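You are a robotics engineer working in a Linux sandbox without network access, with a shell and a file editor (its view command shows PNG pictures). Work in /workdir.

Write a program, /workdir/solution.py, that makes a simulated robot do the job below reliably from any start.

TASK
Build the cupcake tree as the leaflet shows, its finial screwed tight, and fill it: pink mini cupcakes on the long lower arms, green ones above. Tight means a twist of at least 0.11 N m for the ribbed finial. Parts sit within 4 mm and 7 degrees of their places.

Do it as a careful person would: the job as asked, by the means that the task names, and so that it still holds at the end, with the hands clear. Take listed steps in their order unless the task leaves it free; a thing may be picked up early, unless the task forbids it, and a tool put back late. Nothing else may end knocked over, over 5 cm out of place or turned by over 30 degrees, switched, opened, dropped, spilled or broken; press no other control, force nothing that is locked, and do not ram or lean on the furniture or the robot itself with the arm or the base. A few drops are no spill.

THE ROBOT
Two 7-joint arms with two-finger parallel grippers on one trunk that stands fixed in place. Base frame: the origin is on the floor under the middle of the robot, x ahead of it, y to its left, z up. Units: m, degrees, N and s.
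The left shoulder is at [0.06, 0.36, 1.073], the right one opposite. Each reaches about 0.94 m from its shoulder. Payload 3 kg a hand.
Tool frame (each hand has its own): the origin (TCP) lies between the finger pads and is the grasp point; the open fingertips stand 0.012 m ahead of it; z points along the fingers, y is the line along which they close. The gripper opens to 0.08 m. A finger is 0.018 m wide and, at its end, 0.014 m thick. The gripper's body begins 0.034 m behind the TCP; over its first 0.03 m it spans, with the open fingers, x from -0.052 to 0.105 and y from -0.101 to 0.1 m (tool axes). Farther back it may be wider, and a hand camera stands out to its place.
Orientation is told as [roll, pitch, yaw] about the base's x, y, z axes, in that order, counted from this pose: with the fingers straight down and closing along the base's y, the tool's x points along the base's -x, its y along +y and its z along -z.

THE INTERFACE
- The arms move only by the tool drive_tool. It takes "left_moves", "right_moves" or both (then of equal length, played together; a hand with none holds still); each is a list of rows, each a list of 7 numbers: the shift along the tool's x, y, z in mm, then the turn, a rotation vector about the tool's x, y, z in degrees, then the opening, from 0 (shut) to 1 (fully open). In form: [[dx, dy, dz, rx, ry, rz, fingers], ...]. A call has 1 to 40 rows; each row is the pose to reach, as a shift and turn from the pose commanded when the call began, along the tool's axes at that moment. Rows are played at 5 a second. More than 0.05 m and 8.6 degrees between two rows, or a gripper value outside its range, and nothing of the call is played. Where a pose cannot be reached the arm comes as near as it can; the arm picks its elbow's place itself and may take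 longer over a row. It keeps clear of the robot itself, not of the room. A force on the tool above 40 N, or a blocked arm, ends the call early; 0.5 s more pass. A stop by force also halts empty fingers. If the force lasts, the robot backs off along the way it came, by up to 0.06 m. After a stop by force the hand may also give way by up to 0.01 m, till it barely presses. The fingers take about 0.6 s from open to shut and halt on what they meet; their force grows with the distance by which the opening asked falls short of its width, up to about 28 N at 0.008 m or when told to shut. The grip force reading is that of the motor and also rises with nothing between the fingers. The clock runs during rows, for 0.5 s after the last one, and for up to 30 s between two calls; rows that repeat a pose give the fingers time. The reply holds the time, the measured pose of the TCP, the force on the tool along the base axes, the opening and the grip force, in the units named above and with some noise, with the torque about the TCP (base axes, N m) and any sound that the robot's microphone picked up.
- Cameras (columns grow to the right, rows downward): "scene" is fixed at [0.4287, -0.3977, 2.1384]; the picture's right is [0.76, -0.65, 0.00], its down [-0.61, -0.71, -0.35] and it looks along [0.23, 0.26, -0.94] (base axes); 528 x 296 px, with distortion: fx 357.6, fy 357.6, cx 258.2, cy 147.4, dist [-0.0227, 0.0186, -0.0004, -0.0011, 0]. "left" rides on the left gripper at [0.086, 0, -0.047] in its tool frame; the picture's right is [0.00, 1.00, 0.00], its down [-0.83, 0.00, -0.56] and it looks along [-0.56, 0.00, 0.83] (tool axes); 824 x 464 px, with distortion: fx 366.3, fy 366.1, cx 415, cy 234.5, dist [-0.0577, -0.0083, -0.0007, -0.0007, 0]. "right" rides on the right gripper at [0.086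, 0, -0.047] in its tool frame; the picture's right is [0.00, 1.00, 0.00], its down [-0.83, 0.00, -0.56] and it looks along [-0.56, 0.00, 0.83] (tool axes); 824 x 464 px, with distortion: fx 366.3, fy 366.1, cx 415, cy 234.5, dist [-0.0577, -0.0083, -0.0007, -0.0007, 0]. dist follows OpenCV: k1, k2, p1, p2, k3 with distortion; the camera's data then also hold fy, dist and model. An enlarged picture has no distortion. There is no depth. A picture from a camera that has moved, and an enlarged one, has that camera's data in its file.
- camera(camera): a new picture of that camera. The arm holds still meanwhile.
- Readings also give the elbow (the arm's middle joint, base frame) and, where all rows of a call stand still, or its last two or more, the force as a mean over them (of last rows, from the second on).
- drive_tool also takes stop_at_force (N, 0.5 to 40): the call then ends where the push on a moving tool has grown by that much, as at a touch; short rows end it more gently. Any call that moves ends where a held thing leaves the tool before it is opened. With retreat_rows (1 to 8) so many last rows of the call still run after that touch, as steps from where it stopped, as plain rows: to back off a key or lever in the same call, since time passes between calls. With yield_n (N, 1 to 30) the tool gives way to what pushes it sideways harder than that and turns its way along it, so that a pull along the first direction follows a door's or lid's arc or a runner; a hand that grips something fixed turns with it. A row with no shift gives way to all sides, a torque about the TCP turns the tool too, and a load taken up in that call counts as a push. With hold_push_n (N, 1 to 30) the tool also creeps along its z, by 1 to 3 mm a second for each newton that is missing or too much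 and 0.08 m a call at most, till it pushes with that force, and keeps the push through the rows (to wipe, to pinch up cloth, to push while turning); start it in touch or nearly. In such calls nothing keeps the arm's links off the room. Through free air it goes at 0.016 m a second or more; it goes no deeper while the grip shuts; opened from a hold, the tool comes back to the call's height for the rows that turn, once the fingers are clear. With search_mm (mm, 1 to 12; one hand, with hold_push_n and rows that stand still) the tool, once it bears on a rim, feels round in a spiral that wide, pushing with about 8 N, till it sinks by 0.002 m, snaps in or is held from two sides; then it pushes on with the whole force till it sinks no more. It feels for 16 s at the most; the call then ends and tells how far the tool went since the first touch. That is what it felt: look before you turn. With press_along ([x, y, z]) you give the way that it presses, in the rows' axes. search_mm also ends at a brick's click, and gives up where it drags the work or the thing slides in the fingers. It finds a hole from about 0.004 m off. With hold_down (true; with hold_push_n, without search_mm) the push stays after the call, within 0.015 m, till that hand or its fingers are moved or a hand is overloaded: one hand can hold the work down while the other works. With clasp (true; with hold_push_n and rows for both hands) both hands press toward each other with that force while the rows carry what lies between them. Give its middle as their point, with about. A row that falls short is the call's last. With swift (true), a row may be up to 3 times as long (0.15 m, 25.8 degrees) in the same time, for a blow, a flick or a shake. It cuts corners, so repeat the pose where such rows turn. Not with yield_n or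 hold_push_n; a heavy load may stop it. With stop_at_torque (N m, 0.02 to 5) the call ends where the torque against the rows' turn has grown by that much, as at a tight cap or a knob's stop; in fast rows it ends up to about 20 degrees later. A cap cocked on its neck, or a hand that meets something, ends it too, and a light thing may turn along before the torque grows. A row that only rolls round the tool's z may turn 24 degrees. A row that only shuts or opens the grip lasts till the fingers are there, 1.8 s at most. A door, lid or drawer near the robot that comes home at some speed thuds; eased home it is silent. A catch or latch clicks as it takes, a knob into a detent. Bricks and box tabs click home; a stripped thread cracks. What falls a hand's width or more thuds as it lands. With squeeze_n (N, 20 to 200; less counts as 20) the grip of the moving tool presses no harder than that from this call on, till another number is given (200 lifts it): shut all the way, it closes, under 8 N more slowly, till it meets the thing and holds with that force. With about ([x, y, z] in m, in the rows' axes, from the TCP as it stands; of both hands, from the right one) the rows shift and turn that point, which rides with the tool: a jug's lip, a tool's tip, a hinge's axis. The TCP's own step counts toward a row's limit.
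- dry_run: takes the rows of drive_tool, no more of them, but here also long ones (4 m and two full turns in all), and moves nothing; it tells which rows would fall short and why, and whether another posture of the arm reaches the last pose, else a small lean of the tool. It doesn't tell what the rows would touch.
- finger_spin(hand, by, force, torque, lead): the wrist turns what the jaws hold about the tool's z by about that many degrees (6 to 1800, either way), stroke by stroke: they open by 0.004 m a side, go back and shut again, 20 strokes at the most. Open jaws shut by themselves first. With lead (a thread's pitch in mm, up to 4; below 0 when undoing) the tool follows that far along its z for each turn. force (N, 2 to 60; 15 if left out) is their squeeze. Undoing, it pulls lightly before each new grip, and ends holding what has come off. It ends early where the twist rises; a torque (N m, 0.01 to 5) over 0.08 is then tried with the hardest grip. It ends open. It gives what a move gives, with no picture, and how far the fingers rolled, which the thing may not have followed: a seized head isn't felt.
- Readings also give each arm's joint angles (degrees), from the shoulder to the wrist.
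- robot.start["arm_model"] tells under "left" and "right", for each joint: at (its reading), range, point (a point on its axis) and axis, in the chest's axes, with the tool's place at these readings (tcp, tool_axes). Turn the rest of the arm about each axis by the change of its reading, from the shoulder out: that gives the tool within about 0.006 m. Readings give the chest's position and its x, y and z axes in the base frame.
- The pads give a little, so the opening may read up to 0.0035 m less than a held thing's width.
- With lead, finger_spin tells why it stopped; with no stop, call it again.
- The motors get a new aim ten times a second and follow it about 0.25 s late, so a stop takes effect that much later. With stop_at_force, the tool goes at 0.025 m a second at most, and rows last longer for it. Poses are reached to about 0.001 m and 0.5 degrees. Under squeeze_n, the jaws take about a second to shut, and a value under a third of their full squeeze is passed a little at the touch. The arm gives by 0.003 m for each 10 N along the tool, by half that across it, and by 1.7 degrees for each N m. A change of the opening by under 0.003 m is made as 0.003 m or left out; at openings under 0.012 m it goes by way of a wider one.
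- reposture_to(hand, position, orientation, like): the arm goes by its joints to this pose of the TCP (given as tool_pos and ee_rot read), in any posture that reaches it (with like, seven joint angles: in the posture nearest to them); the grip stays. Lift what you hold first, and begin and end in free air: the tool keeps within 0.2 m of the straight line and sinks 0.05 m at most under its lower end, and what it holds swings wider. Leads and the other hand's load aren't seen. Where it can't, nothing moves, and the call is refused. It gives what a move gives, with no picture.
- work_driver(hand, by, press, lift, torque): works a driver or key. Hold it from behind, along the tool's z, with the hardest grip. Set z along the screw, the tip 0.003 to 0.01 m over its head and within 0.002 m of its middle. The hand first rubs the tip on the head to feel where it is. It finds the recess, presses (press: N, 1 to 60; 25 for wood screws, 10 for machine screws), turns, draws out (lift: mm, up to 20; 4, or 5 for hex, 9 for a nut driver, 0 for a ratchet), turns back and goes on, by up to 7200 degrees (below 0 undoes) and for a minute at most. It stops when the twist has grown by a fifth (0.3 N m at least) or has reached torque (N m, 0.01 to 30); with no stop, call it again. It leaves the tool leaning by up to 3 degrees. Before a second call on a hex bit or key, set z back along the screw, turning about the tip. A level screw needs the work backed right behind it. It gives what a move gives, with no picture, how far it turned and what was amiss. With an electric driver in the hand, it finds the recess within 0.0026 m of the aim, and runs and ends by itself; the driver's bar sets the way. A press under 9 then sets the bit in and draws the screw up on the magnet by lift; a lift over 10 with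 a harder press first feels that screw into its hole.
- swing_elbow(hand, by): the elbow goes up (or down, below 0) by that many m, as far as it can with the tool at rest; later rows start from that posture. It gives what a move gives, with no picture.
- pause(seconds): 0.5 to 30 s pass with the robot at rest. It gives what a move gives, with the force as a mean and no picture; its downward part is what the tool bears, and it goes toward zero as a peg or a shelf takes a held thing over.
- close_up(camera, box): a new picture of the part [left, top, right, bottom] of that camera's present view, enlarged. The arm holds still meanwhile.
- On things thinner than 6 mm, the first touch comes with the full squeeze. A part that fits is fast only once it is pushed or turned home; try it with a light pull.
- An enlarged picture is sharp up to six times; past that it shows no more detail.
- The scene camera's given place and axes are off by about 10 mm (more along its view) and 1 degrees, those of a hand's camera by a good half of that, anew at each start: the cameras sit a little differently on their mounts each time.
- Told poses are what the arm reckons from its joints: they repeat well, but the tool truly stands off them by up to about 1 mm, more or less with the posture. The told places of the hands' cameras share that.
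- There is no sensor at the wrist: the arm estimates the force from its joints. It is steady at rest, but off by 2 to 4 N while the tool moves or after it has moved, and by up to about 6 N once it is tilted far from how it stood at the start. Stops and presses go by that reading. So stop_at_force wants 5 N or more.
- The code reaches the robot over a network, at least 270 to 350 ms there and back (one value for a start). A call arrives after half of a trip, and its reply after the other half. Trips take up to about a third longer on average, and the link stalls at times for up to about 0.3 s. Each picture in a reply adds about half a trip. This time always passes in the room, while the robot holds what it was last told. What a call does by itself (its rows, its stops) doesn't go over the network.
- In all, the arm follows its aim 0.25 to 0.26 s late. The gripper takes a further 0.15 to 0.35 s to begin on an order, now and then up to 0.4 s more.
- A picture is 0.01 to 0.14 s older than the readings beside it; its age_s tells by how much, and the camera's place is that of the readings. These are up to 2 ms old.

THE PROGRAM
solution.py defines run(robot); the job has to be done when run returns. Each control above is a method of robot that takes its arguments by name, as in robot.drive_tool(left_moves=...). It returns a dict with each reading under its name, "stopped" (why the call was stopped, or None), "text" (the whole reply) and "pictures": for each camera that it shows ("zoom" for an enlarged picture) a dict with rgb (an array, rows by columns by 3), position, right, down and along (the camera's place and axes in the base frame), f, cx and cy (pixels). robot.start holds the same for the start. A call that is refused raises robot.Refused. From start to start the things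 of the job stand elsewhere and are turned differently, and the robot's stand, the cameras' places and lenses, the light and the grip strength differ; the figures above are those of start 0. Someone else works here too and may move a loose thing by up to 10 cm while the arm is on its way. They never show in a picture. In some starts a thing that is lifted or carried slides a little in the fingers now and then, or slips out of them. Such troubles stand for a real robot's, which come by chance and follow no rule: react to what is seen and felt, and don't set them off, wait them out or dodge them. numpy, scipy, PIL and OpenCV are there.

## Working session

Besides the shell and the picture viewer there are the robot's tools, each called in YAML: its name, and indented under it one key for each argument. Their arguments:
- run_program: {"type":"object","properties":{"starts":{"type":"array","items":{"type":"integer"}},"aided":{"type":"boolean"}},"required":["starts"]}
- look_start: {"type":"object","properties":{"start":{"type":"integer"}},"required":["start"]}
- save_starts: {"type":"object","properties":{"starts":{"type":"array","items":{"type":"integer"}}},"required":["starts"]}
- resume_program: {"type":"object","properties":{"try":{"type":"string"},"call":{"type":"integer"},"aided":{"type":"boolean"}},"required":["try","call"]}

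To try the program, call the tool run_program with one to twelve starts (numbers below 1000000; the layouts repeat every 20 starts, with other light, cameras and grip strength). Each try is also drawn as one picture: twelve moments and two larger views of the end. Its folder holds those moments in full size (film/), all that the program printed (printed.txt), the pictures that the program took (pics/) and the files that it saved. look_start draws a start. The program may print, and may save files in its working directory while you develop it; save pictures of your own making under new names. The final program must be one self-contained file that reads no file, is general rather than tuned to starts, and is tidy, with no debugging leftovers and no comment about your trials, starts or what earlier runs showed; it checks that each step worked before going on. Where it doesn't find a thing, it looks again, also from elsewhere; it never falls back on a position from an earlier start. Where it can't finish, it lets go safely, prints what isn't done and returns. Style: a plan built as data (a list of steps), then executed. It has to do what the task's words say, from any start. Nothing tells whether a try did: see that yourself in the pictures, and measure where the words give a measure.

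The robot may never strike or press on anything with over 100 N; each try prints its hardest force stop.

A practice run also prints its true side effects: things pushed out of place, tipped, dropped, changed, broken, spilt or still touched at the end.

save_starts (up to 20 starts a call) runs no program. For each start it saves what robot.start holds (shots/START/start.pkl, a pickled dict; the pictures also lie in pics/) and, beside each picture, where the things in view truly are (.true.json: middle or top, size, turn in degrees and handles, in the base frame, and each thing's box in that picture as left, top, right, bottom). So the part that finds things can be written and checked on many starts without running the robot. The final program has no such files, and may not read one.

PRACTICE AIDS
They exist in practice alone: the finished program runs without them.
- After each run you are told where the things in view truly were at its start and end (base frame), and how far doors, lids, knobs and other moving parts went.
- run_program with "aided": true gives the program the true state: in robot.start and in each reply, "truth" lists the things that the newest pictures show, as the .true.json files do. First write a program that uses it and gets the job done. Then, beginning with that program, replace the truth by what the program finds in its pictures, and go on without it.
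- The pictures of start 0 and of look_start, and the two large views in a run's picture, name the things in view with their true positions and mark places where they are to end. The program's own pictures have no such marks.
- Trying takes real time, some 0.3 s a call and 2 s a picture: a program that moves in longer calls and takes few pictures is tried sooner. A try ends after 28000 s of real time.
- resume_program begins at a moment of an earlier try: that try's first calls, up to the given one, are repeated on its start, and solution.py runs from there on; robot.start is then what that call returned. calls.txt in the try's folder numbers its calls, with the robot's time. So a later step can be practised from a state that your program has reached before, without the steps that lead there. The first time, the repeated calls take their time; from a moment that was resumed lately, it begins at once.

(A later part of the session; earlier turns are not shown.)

```bash
cd /workdir; cat src/b_vision.py
```

```text
# ---------------------------------------------------------------- pictures

# Colours as (log red/green, log blue/green), counted from white.
MAT_TINT = np.array([-0.14, 0.15])
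PALETTE = [("mat", *MAT_TINT), ("pale", 0.0, 0.0), ("pale", 0.04, -0.08), ("pink", 0.39, 0.11),
           ("green", -0.19, -0.46), ("wood", 0.13, -0.26), ("wood", 0.19, -0.36), ("paper", 0.32, -0.17),
           ("brass", 0.22, -0.62), ("brass", 0.08, -0.5), ("brass", 0.0, -0.36), ("brass", 0.4, -1.0)]
BLUR_STEP = 1.5


def tints(image):
    logs = np.log(image + 2)
    return logs[..., [0, 2]] - logs[..., [1]]


def white_of(picture):
    """The camera's colour cast, from the mat as the bluest thing in view."""
    tint = tints(cv2.blur(picture["rgb"].astype(np.float32), (7, 7))).reshape(-1, 2)
    blueness = tint[:, 1] - tint[:, 0]
    return np.median(tint[blueness > np.quantile(blueness, 0.97) - 0.1], axis=0) - MAT_TINT


def told_pose(picture):
    pose = np.eye(4)
    pose[:3, :3] = Rotation.from_matrix(np.c_[picture["right"], picture["down"], picture["along"]]).as_matrix()
    pose[:3, 3] = picture["position"]
    return pose


class Lens:
    def __init__(self, picture, pose):
        self.pose = pose
        self.size = np.array(picture["rgb"].shape[1::-1])
        self.focal = np.array([picture["f"], picture.get("fy") or picture["f"]])
        self.middle = np.array([picture["cx"], picture["cy"]])
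        self.dist = np.zeros(5) if picture.get("dist") is None else np.array(picture["dist"], float)

    def project(self, points):
        local = (points - self.pose[:3, 3]) @ self.pose[:3, :3]
        x, y = np.moveaxis(local[..., :2] / np.maximum(local[..., 2:], 0.005), -1, 0)
        k1, k2, p1, p2, k3 = self.dist
        r2 = np.minimum(x * x + y * y, 2.5)
        gain = 1 + r2 * (k1 + r2 * (k2 + r2 * k3)) + 2 * (p1 * y + p2 * x)
        return np.stack([x * gain + p2 * r2, y * gain + p1 * r2], -1) * self.focal + self.middle

    def on_plane(self, pixels, heights):
        flat = (np.asarray(pixels, float) - self.middle) / self.focal
        flat = cv2.undistortPoints(flat[:, None], np.eye(3), self.dist)[:, 0]
        rays = turned(self.pose, np.c_[flat, np.ones(len(flat))])
        return self.pose[:3, 3] + rays * ((heights - self.pose[2, 3]) / np.minimum(rays[:, 2], -0.05))[:, None]

    def inside(self, pixels, border=3):
        return ((pixels > border) & (pixels < self.size - 1 - border)).all(-1)

    def scale(self, point):
        """Pixels to the metre at that point."""
        return self.focal[0] / max(0.02, (point - self.pose[:3, 3]) @ self.pose[:3, 2])

    def apart(self, pixels, point):
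        """How far beside the point the pixels' rays pass."""
        return norm(pixels - self.project(point), axis=-1) / self.scale(point)


class Fit(NamedTuple):
    pose: np.ndarray
    edges: float    # the share of the edge points in view that lie on an edge of the picture
    colours: float  # how well the colours agree, from 0 to 1

    @property
    def good(self):
        return self.edges > 0.35 and self.colours > 0.2


class View(Lens):
    """A picture in which parts are searched for and measured."""

    def __init__(self, picture, fix, white):
        self.told = told_pose(picture)
        super().__init__(picture, self.told @ fix)
        self.random = np.random.default_rng(0)
        self.image = cv2.GaussianBlur(picture["rgb"].astype(np.float32), (0, 0), 1.0)
        tint = tints(self.image) - white.astype(np.float32)
        nearest = np.argmin([(tint[..., 0] - red) ** 2 + (tint[..., 1] - blue) ** 2 for _, red, blue in PALETTE], 0)
        names = np.array([entry[0] for entry in PALETTE])
        self.masks = {name: (names == name)[nearest] for name in names}
        dx, dy = (cv2.Sobel(self.image, -1, *order) / 8 for order in ((1, 0), (0, 1)))
        tensor = np.dstack([(dx * dx - dy * dy).sum(2), 2 * (dx * dy).sum(2)])
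        tensor /= (dx * dx + dy * dy).sum(2, keepdims=True) + 16
        self.tensors = [cv2.GaussianBlur(tensor, (0, 0), BLUR_STEP ** level) for level in range(8)]

    def at(self, image, pixels):
        columns, rows = np.moveaxis(np.clip(pixels + 0.5, 0, self.size - 1).astype(int), -1, 0)
        return image[rows, columns]

    def colour_scores(self, kind, poses):
        """For each of the kind's colours, the share of its points that agree."""
        scores = []
        for colour, there, points in kind.colours:
            pixels = self.project(carried(poses, points))
            scores.append(np.where(self.inside(pixels), self.at(self.masks[colour], pixels) == there, 0.6).mean(-1))
        return 0.03 + 0.97 * np.array(scores)

    def showing(self, edges, pose):
        """The edge points that the camera can see."""
        sight = carried(inv(pose), self.pose[:3, 3]) - edges[:, :3]
        one, other = ((sight * edges[:, k:k + 3]).sum(1) > 0 for k in (6, 9))
        return edges[np.choose(edges[:, 12].astype(int), [one & ~one, one ^ other, one & other, one | other])]

    def trace(self, edges, poses):
        """Where the edge points fall in the picture, and the directions across them."""
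        pixels = self.project(carried(poses, edges[:, :3]))
        along = unit(self.project(carried(poses, edges[:, :3] + 1e-4 * edges[:, 3:6])) - pixels)
        return pixels, along[..., ::-1] * (-1, 1)

    def edge_score(self, edges, poses, blur):
        pixels, across = self.trace(edges, poses)
        tensor = self.tensors[int(np.clip(np.log(blur) / np.log(BLUR_STEP), 0, len(self.tensors) - 1))]
        straight, slanted = np.moveaxis(self.at(tensor, pixels), -1, 0)
        x, y = np.moveaxis(across, -1, 0)
        strength = straight * (x * x - y * y) + 2 * slanted * x * y
        return (np.sqrt(np.maximum(strength, 0)) * self.inside(pixels)).mean(-1)

    def nearest_edges(self, pixels, across, reach):
        """The strongest edge within reach across each point, and its strength."""
        offsets = np.arange(-reach - 2, reach + 3)
        lines = pixels[:, None] + across[:, None] * offsets[:, None]
        profile = np.mean([cv2.remap(self.image, (lines + side * across[:, None, ::-1] * (-1, 1)).astype(np.float32),
                                     None, cv2.INTER_LINEAR, borderMode=cv2.BORDER_REPLICATE)
                           for side in (-3, -1.5, 0, 1.5, 3)], axis=0)
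        slope = norm(profile[:, 2:] - profile[:, :-2], axis=2) / 2
        before, here, after = slope[:, :-2], slope[:, 1:-1], slope[:, 2:]
        offsets = offsets[2:-2]
        peaks = here * (here >= before) * (here >= after)
        best = np.arange(len(pixels)), (peaks * np.exp(-2 * (offsets / reach) ** 2)).argmax(1)
        finer = 0.5 * (before - after)[best] / np.minimum((before + after - 2 * here)[best], -1e-6)
        strength = np.clip((peaks[best] - 1) / 3, 0, 1) * self.inside(pixels)
        return pixels + across * (offsets[best[1]] + np.clip(finer, -1, 1))[:, None], strength

    def locate(self, kind, guess, span, pivot=None, edges=None):
        """Fits a part that lies within span of the guess, as counted in the pivot's frame."""
        pivot = guess @ frame(*kind.mark) if pivot is None else pivot
        edges = kind.edges[kind.edges[:, 2] >= kind.sunk - 1e-6] if edges is None else edges
        scale = self.scale(carried(guess, kind.mark))

        def posed(shares):
            return pivot @ motion(shares * span) @ (inv(pivot) @ guess)

        coarse = self.showing(edges, guess)
        coarse = coarse[self.inside(self.project(carried(guess, coarse[:, :3])), -20)]
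        if len(coarse) < 20:
            return Fit(guess, 0.0, 0.0)
        coarse = coarse[self.random.permutation(len(coarse))[:120]]
        trials = self.random.uniform(-1, 1, (1200, 6)) * self.random.uniform(0.2, 1.2, (1200, 1))
        for level in range(8):
            poses = posed(trials)
            scores = self.edge_score(coarse, poses, 0.2 * span[:3].max() * scale * 0.7 ** level)
            scores *= (0.5 + self.colour_scores(kind, poses).mean(0)) * (1 - 0.02 * (trials ** 2).sum(1))
            best = trials[np.argsort(-scores)[:40]]
            one, two, three = best[self.random.integers(len(best), size=(3, 400))]
            trials = np.r_[best, one + 0.6 * (two - three) + self.random.normal(0, 0.12 * 0.6 ** level, one.shape)]

        shares = best[0]
        for reach in (8, 6, 4, 3):
            visible = self.showing(edges, posed(shares))
            pixels, across = self.trace(visible, posed(shares))
            targets, strength = self.nearest_edges(pixels, across, reach)

            def misfit(trial):
                return ((self.project(carried(posed(trial), visible[:, :3])) - targets) * across).sum(1)

            def cost(trial):
                errors = misfit(trial) / (reach / 4)
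                return np.r_[strength * np.sign(errors) * np.sqrt(np.log1p(errors ** 2)), 3 * trial]

            shares = least_squares(cost, shares, max_nfev=10).x
        on_edge = strength @ (abs(misfit(shares)) < max(1.0, 0.25 * MM * scale)) / max(30, self.inside(pixels).sum())
        return Fit(posed(shares), on_edge, self.colour_scores(kind, posed(shares))[0])

    def search(self, kind, count, floor, floor_span, known=()):
        """Fits of about count parts that stand on the mat where no known part is seen."""
        colour, _, points = kind.colours[0]
        free = self.masks[colour].astype(np.uint8)
        for part in known:
            outline = np.clip(self.project(carried(part.pose, part.kind.hull)), -2000, 2000).astype(np.int32)
            cv2.fillConvexPoly(free, cv2.convexHull(outline), 0)
        pixels = np.argwhere(free)[:, ::-1]
        if not len(pixels):
            return []
        number, key = 12000, points[0]
        heights = floor + kind.rest + key[2] + self.random.uniform(-floor_span, floor_span, number)
        places = self.on_plane(pixels[self.random.integers(len(pixels), size=number)], heights)
        poses = self.scattered(places, 0) @ frame(*-key)
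        marks = self.project(carried(poses, kind.mark))
        scores = self.colour_scores(kind, poses).prod(0) * self.inside(marks, 20)
        span = spread(7, 7, min(25, floor_span / MM), 0.5, 0.5, 8 if kind.symmetry == 360 else kind.symmetry / 2)
        fits = []
        for _ in range(count + 6):
            if scores.max() < 0.01 or len(fits) > count + 1:
                break
            spot = carried(poses[scores.argmax()], kind.mark)
            scores[self.apart(marks, spot) < 0.025] = 0
            guesses = self.scattered(np.tile(spot, (2500, 1)), 0.003) @ frame(*-kind.mark)
            agreement = self.colour_scores(kind, guesses).prod(0)
            if agreement.max() > 0.2:
                fit = self.locate(kind, guesses[agreement.argmax()], span)
                fits.append(fit._replace(colours=self.colour_scores(kind, fit.pose).prod()))
        return [fit for fit in fits if fit.good]

    def scattered(self, places, scatter):
        """Upright poses about these places, turned at random."""
        steps = np.c_[places, np.zeros((len(places), 2)), self.random.uniform(-np.pi, np.pi, len(places))]
        steps[:, :2] += self.random.normal(0, scatter, (len(places), 2))
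        return motion(steps)


def take_stock(views, floor, floor_span, known=()):
    """The parts of the kit that the views show, besides the known ones."""
    missing = {kind: count - sum(part.kind is kind for part in known) for kind, count in KIT.items()}
    sightings = [(Part(kind, fit.pose), fit, view) for view in views for kind, count in missing.items() if count
                 for fit in view.search(kind, count, floor, floor_span, known)]
    sightings.sort(key=lambda sighting: -sighting[1].edges * sighting[1].colours
                   * sighting[2].scale(sighting[0].mark) / norm(sighting[2].pose[:3, 3] - sighting[0].mark))
    found = []
    for part, _, view in sightings:
        if missing[part.kind] and all(view.apart(view.project(other.mark), part.mark) > 0.025 for other in found):
            found.append(part)
            missing[part.kind] -= 1
    return found


def adjust_camera(sightings, part):
    """From the told poses of a camera and the part's poses in it: its fix, the part's pose and the misfit."""
    points = part.kind.hull[norm(part.kind.hull - part.kind.mark, axis=1) < 0.04]
    standing = upright(part.pose, part.kind.mark) @ frame(*part.kind.mark)

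    def unpack(shares):
        return (motion(shares[:6] * spread(6, 6, 6, 0.6, 0.6, 0.6)),
                standing @ motion(shares[6:] * spread(20, 20, 20, 0.5, 0.5, 20)) @ frame(*-part.kind.mark))

    def misfit(shares):
        fix, pose = unpack(shares)
        pairs = [(carried(inv(told @ fix) @ pose, points), carried(seen, points)) for told, seen in sightings]
        return np.ravel([here[:, :2] * there[:, 2:] / here[:, 2:] - there[:, :2] for here, there in pairs])

    weight = 1 / (0.1 * MM * np.sqrt(len(points)))
    shares = least_squares(lambda trial: np.r_[weight * misfit(trial), trial], np.zeros(12)).x
    return *unpack(shares), np.sqrt(np.mean(misfit(shares) ** 2))
```

```bash
cd /workdir; cat src/c_hand.py src/d_room.py
```

```text
# ---------------------------------------------------------------- the hands

TOOL = np.diag([-1.0, 1, -1, 1])
CAMERA = frame(-0.0857, 0, 0.0476, pitch=-34.21) @ np.diag([1.0, 1, -1, 1])[:, [1, 0, 2, 3]]
FULL_OPENING, ROWS_PER_CALL = 0.08, 21
WRIST_HEIGHT, WRIST_OFFSET, STRETCH = 0.207, 0.088, 0.719
ROLL_MIDDLE, ROLL_RANGE = -45, 156


class Hand:
    def __init__(self, robot, side):
        self.robot, self.side, self.readings = robot, side, robot.start
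        self.sign = 1 if side == "left" else -1
        self.shoulder = np.array(robot.start["chest position"]) + (0.06, 0.36 * self.sign, 0)
        self.home = frame(*self.shoulder + (0.36, 0.09 * self.sign, 0))
        self.optics = robot.start["pictures"][side]
        self.aim = told_pose(self.optics) @ inv(CAMERA)
        self.bias = self.aim[:3, 3] - self.reading("tool_pos")
        self.opening = min(FULL_OPENING, self.width)
        self.fix = np.eye(4)  # from the camera's told pose to its true one
        self.white = white_of(self.optics)
        self.load = None      # the part between the jaws
        self.grip = None      # the hand's pose in that part's frame

    def reading(self, name):
        return np.array(self.readings[f"{self.side}_{name}"])

    @property
    def width(self):
        return float(self.reading("gripper_width"))

    @property
    def pose(self):
        pose = frame(*self.reading("tool_pos") + self.bias)
        pose[:3, :3] = Rotation.from_euler("xyz", self.reading("ee_rot"), degrees=True).as_matrix()
        return pose

    def bearing(self, poses):
        return np.arctan2(poses[..., 1, 3] - self.shoulder[1], poses[..., 0, 3] - self.shoulder[0]) / DEGREE

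    def roll(self, poses):
        """The last joint's angle from the middle of its range."""
        return wrapped(self.sign * (heading(poses) - self.bearing(poses)) - ROLL_MIDDLE)

    def stretch_left(self, poses):
        axis = poses[..., :3, 2]
        wrist = poses[..., :3, 3] + WRIST_HEIGHT * axis - self.shoulder
        outward = wrist * (1, 1, 0)
        outward = unit(outward - axis * (outward * axis).sum(-1, keepdims=True))
        return STRETCH - norm(wrist - WRIST_OFFSET * outward, axis=-1)

    def reach(self, poses):
        """How far the arm is from its limits; a degree of the wrist counts as a millimetre."""
        return np.minimum(self.stretch_left(poses), (ROLL_RANGE - abs(self.roll(poses))) * MM)

    def drawn_in(self, pose):
        """The pose, moved toward the shoulder if it is out of reach."""
        inward = unit((self.shoulder - pose[:3, 3]) * (1, 1, 0))
        return frame(*inward * max(0.0, 1.1 * (0.008 - self.stretch_left(pose)))) @ pose

    def glide(self, start, end, stride):
        """The poses of a straight move that turns the way that the wrist can."""
        turn = self.sign * (self.roll(end) - self.roll(start)) + self.bearing(end) - self.bearing(start)
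        shift = end[:3, 3] - start[:3, 3]
        lean, last_lean = (step_of(inv(upright(pose)) @ pose) for pose in (start, end))
        count = int(max(norm(shift) / stride, np.hypot(turn, norm(last_lean - lean) / DEGREE) / 7.8)) + 1
        return [frame(*start[:3, 3] + share * shift, heading(start) + share * turn)
                @ motion(lean + share * (last_lean - lean)) for share in np.arange(1, count + 1) / count]

    def drive(self, poses, **options):
        """Plays the poses as rows, and tells why the arm stopped early if it did."""
        for first in range(0, len(poses), ROWS_PER_CALL):
            batch = poses[first:first + ROWS_PER_CALL]
            rows = [[*step_of(TOOL @ inv(self.aim) @ pose @ TOOL) / spread(1, 1, 1, 1, 1, 1),
                     self.opening / FULL_OPENING] for pose in batch]
            self.readings = self.robot.drive_tool(**{self.side + "_moves": np.array(rows).tolist()}, **options)
            if self.readings["stopped"]:
                self.aim = self.pose
                return self.readings["stopped"]
            self.aim = batch[-1]
        return None

    def follow(self, poses):
        stopped = self.drive(poses)
        if stopped or gap(self.pose, poses[-1]) > 0.012:
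            self.aim = self.pose
            raise Trouble(f"the {self.side} hand did not get where it should: {stopped or 'out of reach'}")

    def go(self, pose, stride=0.02):
        self.follow(self.glide(self.aim, pose, stride))

    def settle(self, pose):
        """Goes to a pose close by, and takes out the error with which the arm follows."""
        for _ in range(3):
            self.aim = self.pose
            self.go(pose)
            if norm(self.pose[:2, 3] - pose[:2, 3]) < 0.5 * MM:
                break

    def feel(self, pose, force):
        """Moves slowly toward the pose, and tells whether it met something."""
        stopped = self.drive(self.glide(self.aim, pose, 0.02), stop_at_force=force)
        if stopped and "left the tool" in stopped:
            raise Trouble(f"the {self.side} hand lost what it held")
        return bool(stopped)

    def set_jaws(self, width):
        self.opening = width
        if self.drive([self.aim] * 3):
            self.drive([self.aim])

    def spin(self, **options):
        self.readings = self.robot.finger_spin(hand=self.side, **options)
        self.aim, self.opening = self.pose, self.width
        return self.readings["text"]

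    def view(self):
        return View(self.robot.camera(camera=self.side)["pictures"][self.side], self.fix, self.white)

    def close_up(self, point, radius):
        lens = Lens(self.optics, self.pose @ CAMERA @ self.fix)
        share = max(1 / 6, 2 * radius * lens.scale(point) / lens.size[1])
        if share > 0.8:
            return self.view()
        half = share * lens.size / 2
        middle = np.clip(lens.project(point), half, lens.size - half)
        box = np.round(np.r_[middle - half, middle + half]).astype(int).tolist()
        return View(self.robot.close_up(camera=self.side, box=box)["pictures"]["zoom"], self.fix, self.white)


# ---------------------------------------------------------------- room to move

# The hand as boxes in mm, from (x, |y|, z) to (x, |y|, z); the fingers' y counts from their pads.
BODY = np.array([[(-28, -103, 34), (28, 103, 135)], [(28, -20, 45), (54, 20, 90)],
                 [(-118, -20, 44), (-28, 20, 90)], [(-48, -48, 100), (48, 48, 300)]]) * MM
FINGERS = np.array([[(-9, 0, -12), (9, 14, 12)], [(-11, 6, 15), (11, 27, 34)]]) * MM
BODY_CORNERS = np.vstack([block(*box.T) for box in BODY])
FINGER_ALLOWANCE = 0.008  # the fingers may pass this much closer than the body
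HOLDER_HEIGHT = 0.035     # of the racks and blocks on the mat
TIGHT, AMPLE = 0.004, 0.014


def clearance(poses, opening, cloud, floor):
    """For each pose of a hand, its gap to the cloud of points and to the holders on the mat."""
    gaps = carried(poses, BODY_CORNERS)[..., 2].min(-1) - floor - HOLDER_HEIGHT
    low, high = poses[:, :3, 3].min(0), poses[:, :3, 3].max(0)
    cloud = cloud[((cloud > low - (0.16, 0.16, 0.035)) & (cloud < high + (0.16, 0.16, 1))).all(1)]
    if len(cloud):
        local = ((cloud - poses[:, None, :3, 3]) @ poses[:, :3, :3]).astype(np.float32).T
        local[1] = abs(local[1])
        for boxes, allowance in ((BODY, 0), (FINGERS + (0, opening / 2, 0), FINGER_ALLOWANCE)):
            for first, last in boxes.astype(np.float32)[..., None, None]:
                beyond = np.maximum(first - local, local - last)
                distance = np.sqrt((np.maximum(beyond, 0) ** 2).sum(0)) + np.minimum(beyond.max(0), 0)
                gaps = np.minimum(gaps, distance.min(0) + allowance)
    return gaps


class Move(NamedTuple):
    margin: float
    hand: Hand
    part: Part
    seat: int
    turn: np.ndarray  # to the like-shaped pose of the part that goes onto the seat
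    grip: np.ndarray  # the hand's pose in that frame


class Room:
    """The mat's height and the parts, as far as they are known."""

    def __init__(self, floor=None, parts=()):
        self.floor, self.parts = floor, list(parts)

    def cloud(self, without=None):
        return np.vstack([np.zeros((0, 3))] + [carried(part.pose, part.kind.hull)
                                               for part in self.parts if part is not without])

    def loose(self, kind):
        return [part for part in self.parts if part.kind is kind and not part.seat]

    def placed(self, name):
        return sorted((part for part in self.parts if part.seat and part.seat[0] == name), key=lambda part: part.seat)

    def seats(self, step):
        """The step's seats, each as its base and its pose."""
        return [(base, base.pose @ seat) for base in self.placed(step.base) for seat in step.seats]

    def empty_seats(self, step):
        taken = [part.seat[1] for part in self.placed(step.name)]
        return [number for number in range(len(self.seats(step))) if number not in taken]

    def after(self, step):
        """The room as it will be after that step."""
        moved = self.loose(step.kind)[:len(self.seats(step))]
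        return Room(self.floor, [part for part in self.parts if part not in moved]
                    + [Part(step.kind, pose, (step.name, number)) for number, (_, pose) in enumerate(self.seats(step))])

    def margin(self, hand, poses):
        return np.minimum(hand.reach(poses), clearance(poses, hand.opening, self.cloud(hand.load), self.floor))

    def route(self, hand, end):
        """The rows of the best way there: straight, or else up, across and down."""
        cloud, start = self.cloud(hand.load), hand.aim
        nearby = cKDTree(cloud) if hand.load else None
        options = [[start, end]] + [
            [start, *(hand.drawn_in(raised(pose, height - pose[2, 3])) for pose in (start, end)), end]
            for height in max(start[2, 3], end[2, 3]) + np.arange(0, 0.22, 0.03)]
        rated = []
        for corners in options:
            poses = np.array([start] + [pose for leg in zip(corners, corners[1:]) for pose in hand.glide(*leg, 0.015)])
            gaps = np.minimum(hand.reach(poses) + AMPLE, clearance(poses, hand.opening, cloud, self.floor or 0))
            if hand.load:
                points = carried(poses @ inv(hand.grip), hand.load.kind.hull)
                gaps = np.minimum(gaps, nearby.query(points, distance_upper_bound=0.03)[0].min(1) - 0.003)
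            rated.append((len(poses) + ((np.maximum(0.02 - gaps, 0) / 0.003) ** 2).sum(), gaps, corners))
        _, gaps, corners = min(rated, key=lambda rating: rating[0])
        if gaps.min() < min(0.001, gaps[0] - 0.002):
            raise Trouble(f"there is no free way for the {hand.side} hand")
        stride = 0.035 if hand.load else 0.045
        return [pose for leg in zip(corners, corners[1:]) for pose in (*hand.glide(*leg, stride), leg[1])]

    def viewpoints(self, hand, part, yaw):
        """Poses on several sides from which the hand sees the part well, the best first."""
        cloud, rated = self.cloud(part) - part.mark, []
        stands = [(pitch, ahead, height) for pitch in (0, -12, -24)
                  for ahead, height in ((0, 0.06), (0.01, 0.09), (0.03, 0.12), (0.05, 0.16), (0.08, 0.22))]
        for turn in (0, 25, -25, 50, -50, 90, -90, 135, -135, 180):
            poses = np.array([frame(*part.mark, yaw + turn, pitch) @ frame(-ahead, 0, height)
                              for pitch, ahead, height in stands])
            sights = unit((poses @ CAMERA)[:, :3, 3] - part.mark)
            along = sights @ cloud.T
            hidden = ((along > 0.015) & ((cloud ** 2).sum(1) - along ** 2 < 0.025 ** 2)).sum(1)
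            costs = np.array(stands) @ (-0.004, 0, 1) + 0.001 * abs(turn) + 0.002 * hidden
            costs[self.margin(hand, poses) < 0.01] = np.inf
            rated.append((costs.min(), poses[costs.argmin()]))
        return [pose for cost, pose in sorted(rated, key=lambda rating: rating[0]) if cost < np.inf]


class Ways:
    """The ways in which the hands can bring these parts to the empty seats of a step."""

    def __init__(self, room, hands, step, parts, known_gaps=None):
        kind, cloud = step.kind, room.cloud()
        self.hands, self.parts, self.kind = hands, parts, kind
        self.seats = {number: room.seats(step)[number][1] for number in room.empty_seats(step)}
        self.leans = np.arcsin(kind.grips[:, 2, 0]) / DEGREE
        self.picks, self.places, self.gaps = {}, {}, known_gaps or {}
        for part in parts:
            stages = raised(part.pose @ kind.grips, np.linspace(0, kind.hover, 3))
            gaps = [clearance(poses, kind.opening, cloud, room.floor) for poses in stages]
            for hand in hands:
                self.picks[part, hand] = np.min([*gaps, *hand.reach(stages)], axis=0)
        for number, seat in self.seats.items():
            stages = raised(seat @ kind.grips, np.linspace(step.slide, max(step.approach, step.slide + kind.hover), 3))
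            if number not in self.gaps:
                filled = np.r_[cloud, carried(raised(seat, step.slide), kind.hull)]
                self.gaps[number] = [clearance(poses, kind.opening, filled, room.floor) for poses in stages]
            for hand in hands:
                margins = np.min([*self.gaps[number], *hand.reach(stages)], axis=0)
                self.places[number, hand] = np.minimum(margins, AMPLE) - 0.0001 * abs(self.leans)

    def best(self, part, number):
        grips = self.kind.grips
        turns = heading(grips)[:, None] - heading(grips)
        unlike = abs(wrapped(turns, self.kind.symmetry)) + abs(self.leans[:, None] - self.leans) > 0.1
        moves = []
        for hand in self.hands:
            before, after = (hand.roll(pose @ grips) for pose in (part.pose, self.seats[number]))
            margins = np.minimum(self.picks[part, hand][:, None], self.places[number, hand])
            margins -= unlike + 5e-6 * (abs(before[:, None] - after) + 2 * abs(after))
            pick, place = np.unravel_index(margins.argmax(), margins.shape)
            moves.append(Move(margins.max(), hand, part, number, frame(yaw=turns[pick, place]), grips[place]))
        return max(moves, key=lambda move: move.margin)

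    def share_out(self):
        """A move from the kit for each seat, the tightest first."""
        loose = [part for part in self.parts if not part.seat]
        table = {(part, number): self.best(part, number) for part in loose for number in self.seats}
        plans = [sorted((table[pair] for pair in zip(order, self.seats)), key=lambda move: move.margin)
                 for order in permutations(loose, len(self.seats))]
        return max(plans, key=lambda plan: [round(move.margin, 4) for move in plan])

    def next_move(self):
        """What no hand can take straight to its seat is handed on by way of another seat."""
        plan = self.share_out()
        easy = [move for move in plan if move.margin > TIGHT]
        relays = [self.best(part, plan[0].seat) for part in self.parts if part.seat]
        return easy[0] if easy else max(plan[:1] + relays, key=lambda move: move.margin)


def choose_site(room, hands, foot):
    """Rehearses the plan with the foot shifted and turned a little, for the most room in all its steps.

    Gives the like-shaped pose of the foot from which the tree counts, and that pose at the best site.
    """
    known_gaps = {}

    def crowding(site, bound):
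        rooms = [Room(room.floor, [part for part in room.parts if part is not foot] + [Part(FOOT, site, ("foot", 0))])]
        for step in PLAN[1:-1]:
            rooms.append(rooms[-1].after(step))
        total = norm(site[:3, 3] - foot.pose[:3, 3])
        for step, then in reversed(list(zip(PLAN[1:], rooms))):
            parts = [] if step.kind.soft else then.loose(step.kind)
            ways = Ways(then, hands, step, parts, known_gaps.get(step.name))
            known_gaps[step.name] = ways.gaps
            margins = ([move.margin for move in ways.share_out()] if parts else
                       [max(ways.places[number, hand].max() for hand in hands) for number in ways.seats])
            total += np.exp(-np.array(margins) / 0.003).sum()
            if total > bound:
                break
        return total

    neighbours = cKDTree(room.cloud(foot)[:, :2])
    shifts = [shift for shift in block(*[np.arange(-4, 5) * 0.011] * 2, [0]) if norm(shift) < 0.046
              and (neighbours.query((foot.pose[:3, 3] + shift)[:2])[0] > 0.09 or not shift.any())]
    shifts.sort(key=lambda shift: norm(foot.pose[:2, 3] + shift[:2]))
    best = np.inf, None, None
    for shift, count, turn in product(shifts, (0, 60), range(-24, 25, 4)):
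        start = foot.pose @ frame(yaw=count)
        site = frame(*shift) @ start @ frame(yaw=turn)
        best = min(best, (crowding(site, best[0]), start, site), key=lambda option: option[0])
    return best[1:]
```

```bash
cd /workdir; cat src/e_job.py dev/harness.py dev/build.py
```

```text
# ---------------------------------------------------------------- the job

LOOKOUTS = [(0.66, 0.22, 1.05), (0.7, 0.34, 1.05), (0.72, 0.15, 1.06), (0.56, 0.3, 1.08)]  # x, |y|, z
LOOKOUT_PITCH = 12
TABLE_HEIGHT, TABLE_SPAN = 0.78, 0.15  # where the mat is looked for
# The hand's yaw and pitch, and where it has the target: ahead, aside and below
CALIBRATION_VIEWS = [(0, 0, 0.04, 0, 0.16), (0, 18, 0, 0, 0.09), (55, 0, 0.02, 0.04, 0.1), (0, -12, 0.03, -0.04, 0.09),
                     (-60, -8, -0.02, 0, 0.07), (-115, 8, 0.02, 0, 0.08), (-170, 0, -0.03, 0, 0.12)]
PART_SPAN = spread(7, 7, 1, 1, 1, 8)
GRIP_SPAN = spread(5, 0.5, 5, 0.5, 6, 0.5)
# Where a part is tried next if it does not go in: mm, mm and degrees from its seat
TRIES = [(0, 0, 0), (0, 0, 0), (1.4, 0, 3), (-1.4, 0, -3), (0, 1.4, -3), (0, -1.4, 3), (2, 2, 0), (-2, -2, 0),
         (2, -2, 0), (-2, 2, 0)]
SEAT_TOLERANCE = 0.0025
SETBACKS_ALLOWED = 12


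class Job:
    def __init__(self, robot):
        self.hands = [Hand(robot, side) for side in ("left", "right")]
        self.room = Room()
        self.setbacks = 0

    # -- moving

    def travel(self, hand, pose):
        if gap(hand.aim, pose) > MM:
            hand.follow(self.room.route(hand, pose))

    def make_way(self, hand):
        for other in self.hands:
            if other is not hand:
                self.travel(other, other.home)

    # -- looking

    def survey(self, floor_span=MM):
        """Looks from one place after another until the whole kit is accounted for."""
        for x, y, z in LOOKOUTS:
            views = []
            for hand in sorted(self.hands, key=lambda hand: hand.sign * hand.aim[1, 3]):
                hand.opening = FULL_OPENING
                self.travel(hand, frame(x, y * hand.sign, z, pitch=LOOKOUT_PITCH))
                views.append(hand.view())
            if self.room.floor is None:
                hubs = [fit for view in views for fit in view.search(HUB, 2, TABLE_HEIGHT, TABLE_SPAN) if fit.edges > 0.7]
                if not hubs:
                    continue
                self.room.floor = np.median([fit.pose[2, 3] for fit in hubs])
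            self.room.parts += take_stock(views, self.room.floor, floor_span, self.room.parts)
            if len(self.room.parts) == sum(KIT.values()):
                break

    def calibrate(self, hand, target):
        """Finds how the hand's camera sits, from views of one part. Gives the mat's height as it saw it."""
        self.make_way(hand)
        sightings, misfit = [], np.inf
        for yaw, pitch, ahead, aside, height in CALIBRATION_VIEWS:
            pose = frame(*target.mark, yaw * hand.sign, pitch) @ frame(-ahead, -aside, height)
            if self.room.margin(hand, pose[None])[0] < 0.01:
                continue
            self.travel(hand, pose)
            slack = 14 if len(sightings) < 3 else 7
            view = hand.close_up(target.mark, target.kind.size + slack * MM)
            fit = view.locate(target.kind, target.pose, spread(slack, slack, slack, 1.5, 1.5, 6))
            if fit.good:
                sightings.append((view.told, inv(view.pose) @ fit.pose))
                hand.fix, target.pose, misfit = adjust_camera(sightings, target)
        if len(sightings) < 5 or misfit > 0.5 * MM:
            raise Trouble(f"the {hand.side} camera's views of a {target.kind.name} do not agree")
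        return target.mark[2] - target.kind.mark[2] - target.kind.rest

    def measure(self, hand, part, yaw=None, span=PART_SPAN):
        """Refines a part's pose: from where the hand is, or else from the side that the yaw gives."""
        viewpoints = self.room.viewpoints(hand, part, heading(hand.aim) if yaw is None else yaw)
        for pose in ([hand.aim] if yaw is None else []) + viewpoints[:2]:
            self.travel(hand, pose)
            for _ in range(2):
                fit = hand.close_up(part.mark, part.kind.size + span[0] / 2).locate(part.kind, part.pose, span)
                if not fit.good:
                    break
                before, part.pose = part.mark, fit.pose
                if norm(part.mark - before) < 0.7 * span[0]:
                    return
        raise Missing(part)

    def measure_grip(self, hand):
        """Finds how the load sits between the jaws."""
        kind = hand.load.kind
        view = hand.close_up(carried(hand.pose @ inv(hand.grip), kind.mark), kind.size + GRIP_SPAN[0])
        pose = view.told @ inv(CAMERA)
        edges = kind.edges.copy()
        fit = view.locate(kind, pose @ inv(hand.grip), GRIP_SPAN, pivot=pose, edges=edges)
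        if not fit.good:
            raise Trouble(f"the {kind.name} does not sit in the {hand.side} hand as it should")
        hand.grip = inv(fit.pose) @ pose

    # -- handling

    def pick(self, hand, part, grip, lift):
        kind = part.kind
        hand.opening = kind.opening
        for _ in range(3):
            self.travel(hand, raised(part.pose @ grip, kind.hover))
            self.measure(hand, part)
            if gap(hand.aim, raised(part.pose @ grip, kind.hover)) < 0.008:
                break
        else:
            raise Trouble(f"the {kind.name} cannot be seen well enough to grip it")
        hand.settle(raised(part.pose @ grip, kind.hover - 0.015))
        if hand.feel(part.pose @ grip, force=8):
            raise Trouble(f"the {hand.side} hand met something over the {kind.name}")
        hand.set_jaws(kind.width if kind.soft else 0.0)
        if abs(hand.width - kind.width) > 0.003:
            raise Trouble(f"the {hand.side} hand did not get hold of the {kind.name}")
        hand.load, hand.grip, part.seat = part, inv(part.pose) @ hand.pose, None
        hand.go(raised(hand.aim, lift), stride=0.012)

    def release(self, hand, pose, seat):
        part, hand.load = hand.load, None
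        part.pose, part.seat = pose, seat
        hand.set_jaws(part.kind.opening)
        hand.go(raised(hand.aim, part.kind.hover))

    def insert(self, hand, step, seat):
        """Lowers the load until its seat is felt. Where it catches, it is lifted and tried a little aside."""
        def holding(pose, height):
            return pose @ frame(z=height) @ hand.grip

        def left_to_go():
            return (inv(seat) @ hand.pose @ inv(hand.grip))[2, 3] - step.slide

        for x, y, yaw in TRIES:
            self.measure_grip(hand)
            aim = seat @ frame(x * MM, y * MM, 0, yaw)
            hand.settle(holding(aim, step.depth + 0.004))
            if step.screw or step.kind.soft or step.slide:
                end = step.depth - 0.004 if step.screw else step.slide
            else:
                end = -0.003
            for force in (6, 9, 12):
                before = left_to_go()
                touched = hand.feel(hand.aim @ inv(hand.grip) @ frame(z=end - step.slide - before) @ hand.grip, force)
                if step.screw or left_to_go() < SEAT_TOLERANCE:
                    return
                if step.kind.soft or left_to_go() > min(before - MM, step.depth - step.slide - 0.002):
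                    break
            hand.go(holding(aim, step.approach))
        raise Trouble(f"the {step.kind.name} does not go in")

    def screw(self, hand):
        for _ in range(5):
            report = hand.spin(by=1800, force=20, torque=FINIAL_TORQUE, lead=THREAD_PITCH_MM)
            print(report)
            if "twist" in report:
                return
        raise Trouble("the finial does not get tight")

    # -- steps

    def prepare(self):
        self.room = Room()
        self.survey(floor_span=0.01)
        floors = []
        for hand in self.hands:
            targets = self.room.loose(HUB) + self.room.loose(LONG_ARM)
            if not targets:
                raise Trouble("the kit is not to be seen")
            x, y, z = LOOKOUTS[0]
            floors.append(self.calibrate(hand, min(targets, key=lambda part: norm(part.mark - (x, y * hand.sign, z)))))
        self.room = Room(np.mean(floors))
        self.survey()

    def place_foot(self, step):
        foot, = self.room.loose(FOOT)
        hand = min(self.hands, key=lambda hand: norm(hand.shoulder - foot.mark))
        self.make_way(hand)
        self.measure(hand, foot, hand.bearing(foot.pose), spread(7, 7, 1, 0.3, 0.3, 30))
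        foot.pose, site = choose_site(self.room, self.hands, foot)
        hand.opening = FOOT.opening
        margins = np.min([self.room.margin(hand, raised(pose @ FOOT.grips, height))
                          for pose in (foot.pose, site) for height in (0, FOOT.hover)], axis=0)
        grip = FOOT.grips[np.argmax(np.minimum(margins, 0.03) - 2e-5 * abs(heading(site @ FOOT.grips) - hand.bearing(site)))]
        self.pick(hand, foot, grip, lift=0.015)
        hand.go(raised(site @ hand.grip, 0.015), stride=0.012)
        hand.go(site @ hand.grip, stride=0.005)
        self.release(hand, site, (step.name, 0))
        self.measure(hand, foot)

    def place_next(self, step):
        kind = step.kind
        parts = self.room.loose(kind) + (self.room.placed(step.name) if kind.soft else [])
        _, hand, part, number, turn, grip = move = Ways(self.room, self.hands, step, parts).next_move()
        if move.margin < 0:
            raise Trouble(f"no hand has room to place a {kind.name}")
        part.pose = part.pose @ turn
        self.make_way(hand)
        base, seat = self.room.seats(step)[number]
        hand.opening = kind.opening
        self.measure(hand, base, heading(seat @ grip))
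        _, seat = self.room.seats(step)[number]
        self.pick(hand, part, grip, kind.hover)
        self.travel(hand, seat @ frame(z=step.approach) @ hand.grip)
        self.insert(hand, step, seat)
        if step.screw:
            self.screw(hand)
        self.release(hand, seat, (step.name, number))
        self.measure(hand, part)

    def to_do(self, step):
        return len(self.room.empty_seats(step)) if step.base else 1 - len(self.room.placed(step.name))

    def carry_out(self, step):
        while self.to_do(step):
            if len(self.room.loose(step.kind)) < self.to_do(step):
                self.survey()
            if len(self.room.loose(step.kind)) < self.to_do(step):
                raise Trouble(f"a {step.kind.name} is not to be found")
            (self.place_next if step.base else self.place_foot)(step)

    def finish(self):
        for hand in self.hands:
            self.travel(hand, hand.home)


def run(robot):
    job = Job(robot)
    job.prepare()
    for step in PLAN:
        job.carry_out(step)
    job.finish()
"""dev tail: logs fits, keeps pictures and job states. Appended to the source by dev/build.py"""
import pickle as _pk, os as _os, time as _time, traceback as _tb
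np.set_printoptions(precision=2,suppress=True,linewidth=200)
_KINDS={k.name:k for k in KIT}
Kind.__reduce__=lambda k:(_kind,(k.name,))
def _kind(n): return _KINDS[n]
class _P(_pk.Pickler):
    def persistent_id(s,o):
        if isinstance(o,Kind): return ('kind',o.name)
        if isinstance(o,_Robot): return ('robot',)
        if isinstance(o,type) and o in(Hand,Room,Part,Job): return ('class',o.__name__)
class _U(_pk.Unpickler):
    def persistent_load(s,p): return _KINDS[p[1]] if p[0]=='kind' else _R if p[0]=='robot' else globals()[p[1]]
_R=None; _N=[0]
TRUE={'foot':('cupcake tree foot',(0,0,.02)),'post':('six-sided post',(0,0,.104)),'hub':('arm hub',(0,0,.04)),'long arm':('long cup arm',(.055,0,-.0017)),'short arm':('short cup arm',(.035,0,-.0017)),
 'pink cupcake':('pink mini cupcake',(0,0,.0243)),'green cupcake':('green mini cupcake',(0,0,.0243)),'finial':('finial',(0,0,.018))}
class _Robot:
    def __init__(s,r,n=0): s.r=r; s.start=r.start; s.Refused=r.Refused; s.n=n; s.truth=[]; s.pic=None; s.t=0; s.lastread=n
    def __getattr__(s,name):
        def f(**k):
            r=getattr(s.r,name)(**k); s.n+=1
            if isinstance(r.get('truth'),list): s.truth=r['truth']
            if r.get('pictures'): s.pic=list(r['pictures'].values())[0]
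            if 'left_tool_pos' in r: s.t=r['time_s']; s.lastread=s.n
            if r['stopped'] or name=='finger_spin':
                h='left' if 'left_moves' in k or k.get('hand')=='left' else 'right'
                print('  #%d %s F'%(s.n,name),r[h+'_force'],'w',r[h+'_gripper_width'],' | '.join(l for l in r['text'].split('\n') if not l.startswith(('left','right','chest','time_s','truth')))[:300 if name=='finger_spin' else 110])
            elif 'sound' in r['text'] or 'hear' in r['text']: print('  #%d'%s.n,[l for l in r['text'].split('\n') if 'sound' in l or 'hear' in l])
            return r
        return f
def _err(kind,pose):
    name,c=TRUE[kind.name]; c=carried(pose,np.array(c)); T=[t for t in _R.truth if name in t['name']]
    if not T: return ''
    t=min(T,key=lambda t:norm(c-t['centre']))
    return 'err %s yaw %.1f (true tilt %s)'%((c-t['centre'])*1000,wrapped(heading(pose)-t['yaw']-(30 if kind is POST else 0)+(30 if kind is POST else 0),60 if kind in(FOOT,POST) else kind.symmetry),t['tilt'])
_locate=View.locate; _search=View.search; _quiet=[0]
def _s(s,*a,**k):
    _quiet[0]+=1
    try: return _search(s,*a,**k)
    finally: _quiet[0]-=1
def _l(s,kind,guess,span,pivot=None,edges=None):
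    f=_locate(s,kind,guess,span,pivot,edges)
    if not _quiet[0]:
        name='%03d_%s'%(_R.n,kind.name.split()[0]); d=inv(pivot if pivot is not None else guess@frame(*kind.mark)); d=step_of(d@f.pose@inv(guess)@inv(d))/spread(1,1,1,1,1,1)
        print('  #%d %s%s e%.2f c%.2f moved'%(_R.n,kind.name,' held' if pivot is not None else '',f.edges,f.colours),d.round(1),_err(kind,f.pose),'' if f.good else 'BAD')
        im=np.clip(s.image,0,255).astype(np.uint8); e=kind.edges[kind.edges[:,2]>=kind.sunk-1e-6] if edges is None else edges
        e=s.showing(e,f.pose); px,ac=s.trace(e,f.pose)
        if len(px):
            t,ok=s.nearest_edges(px,ac,3); tol=max(1.0,0.25*MM*s.scale(carried(f.pose,kind.mark)))
            for p,q,o in zip(px,t,ok):
                if abs(p).max()<2000: cv2.circle(im,(int(p[0]*16),int(p[1]*16)),20,(0,255,0) if o>.3 and norm(p-q)<tol else (255,0,0),-1,cv2.LINE_AA,4)
        cv2.imwrite(name+'.jpg',im[...,::-1])
        _pk.dump(dict(pic=_R.pic,fix=inv(s.told)@s.pose,white=s.white,kind=kind.name,guess=guess,span=span,pivot=pivot,truth=_R.truth,fit=f.pose),open(name+'.pkl','wb'))
    return f
View.locate=_l; View.search=_s
_vinit=View.__init__
def _vi(s,p,fix,white): _vinit(s,p,fix,white); s.white=white
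View.__init__=_vi
def _wrap(cls,name,before=None,after=None):
    f=getattr(cls,name)
    def g(s,*a,**k):
        if before: before(s,*a,**k)
        r=f(s,*a,**k)
        if after: after(s,r,*a,**k)
        return r
    setattr(cls,name,g)
def _state(job,step):
    print('== %s call %d t %.0f'%(step.name,_R.lastread,_R.t),flush=True)
    _P(open('state%d.pk'%_R.lastread,'wb')).dump(job)
_wrap(Job,'place_next',_state); _wrap(Job,'place_foot',_state)
def _stock(job,r,*a,**k):
    print('  survey floor %.4f'%(job.room.floor or 0),len(job.room.parts),[(p.kind.name[:3],*(p.pose[:3,3]*1000).round().astype(int).tolist(),round(heading(p.pose))) for p in job.room.parts if not p.seat])
_wrap(Job,'survey',None,_stock)
_wrap(Job,'calibrate',None,lambda j,r,h,t:print('  fix',h.side,step_of(h.fix)/spread(1,1,1,1,1,1),'target',t.mark*1000,'floor %.4f'%r))
_wrap(Job,'pick',lambda j,h,p,g,*a,**k:print('  pick',h.side,p.kind.name,p.pose[:3,3]*1000,'yaw %.0f lean %.0f'%(heading(p.pose@g),-np.degrees(np.arcsin(g[2,0])))),lambda j,r,h,*a,**k:print('  holds w %.4f f %s'%(h.width,h.reading('gripper_force')),'J',h.reading('joint angles').round()))
_wrap(Hand,'feel',None,lambda h,r,pose,force:print('  #%d feel %d N'%(_R.n,force),r,'off',(h.pose[:3,3]-pose[:3,3])*1000,'F',h.reading('force'),'J7 %.0f model %.0f'%(h.reading('joint angles')[6],h.roll(h.pose)-45)))
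_adj=adjust_camera
def adjust_camera(s,p):
    r=_adj(s,p); print('     misfit %.2f'%(r[2]*1000),step_of(r[0])/spread(1,1,1,1,1,1)); return r
_run=run; _Job=Job
def run(robot):
    global _R,Job
    _R=_Robot(robot,RESUME[1] if RESUME else 0)
    if RESUME:
        job=_U(open('/workdir/runs/%s/state%d.pk'%RESUME,'rb')).load(); _Job.prepare=lambda s:None
        _Job.__init__=lambda s,r:s.__dict__.update(job.__dict__)
    if STOP: del PLAN[STOP:]
    try: _run(_R)
    except Exception: print(_tb.format_exc()[-900:])
    print('calls',_R.n,'time',_R.t)
import sys,glob
src=''.join(open(f).read() for f in sorted(glob.glob('/workdir/src/?_*.py')))
a=sys.argv[1:]
if a and a[0]=='final': open('/workdir/solution.py','w').write(src); print(len(src.split('\n')),'lines'); sys.exit()
res=(a[0],int(a[1])) if len(a)>1 else None
open('/workdir/solution.py','w').write(src+'\n\nRESUME=%r; STOP=%r\n'%(res,None)+open('/workdir/dev/harness.py').read())
```

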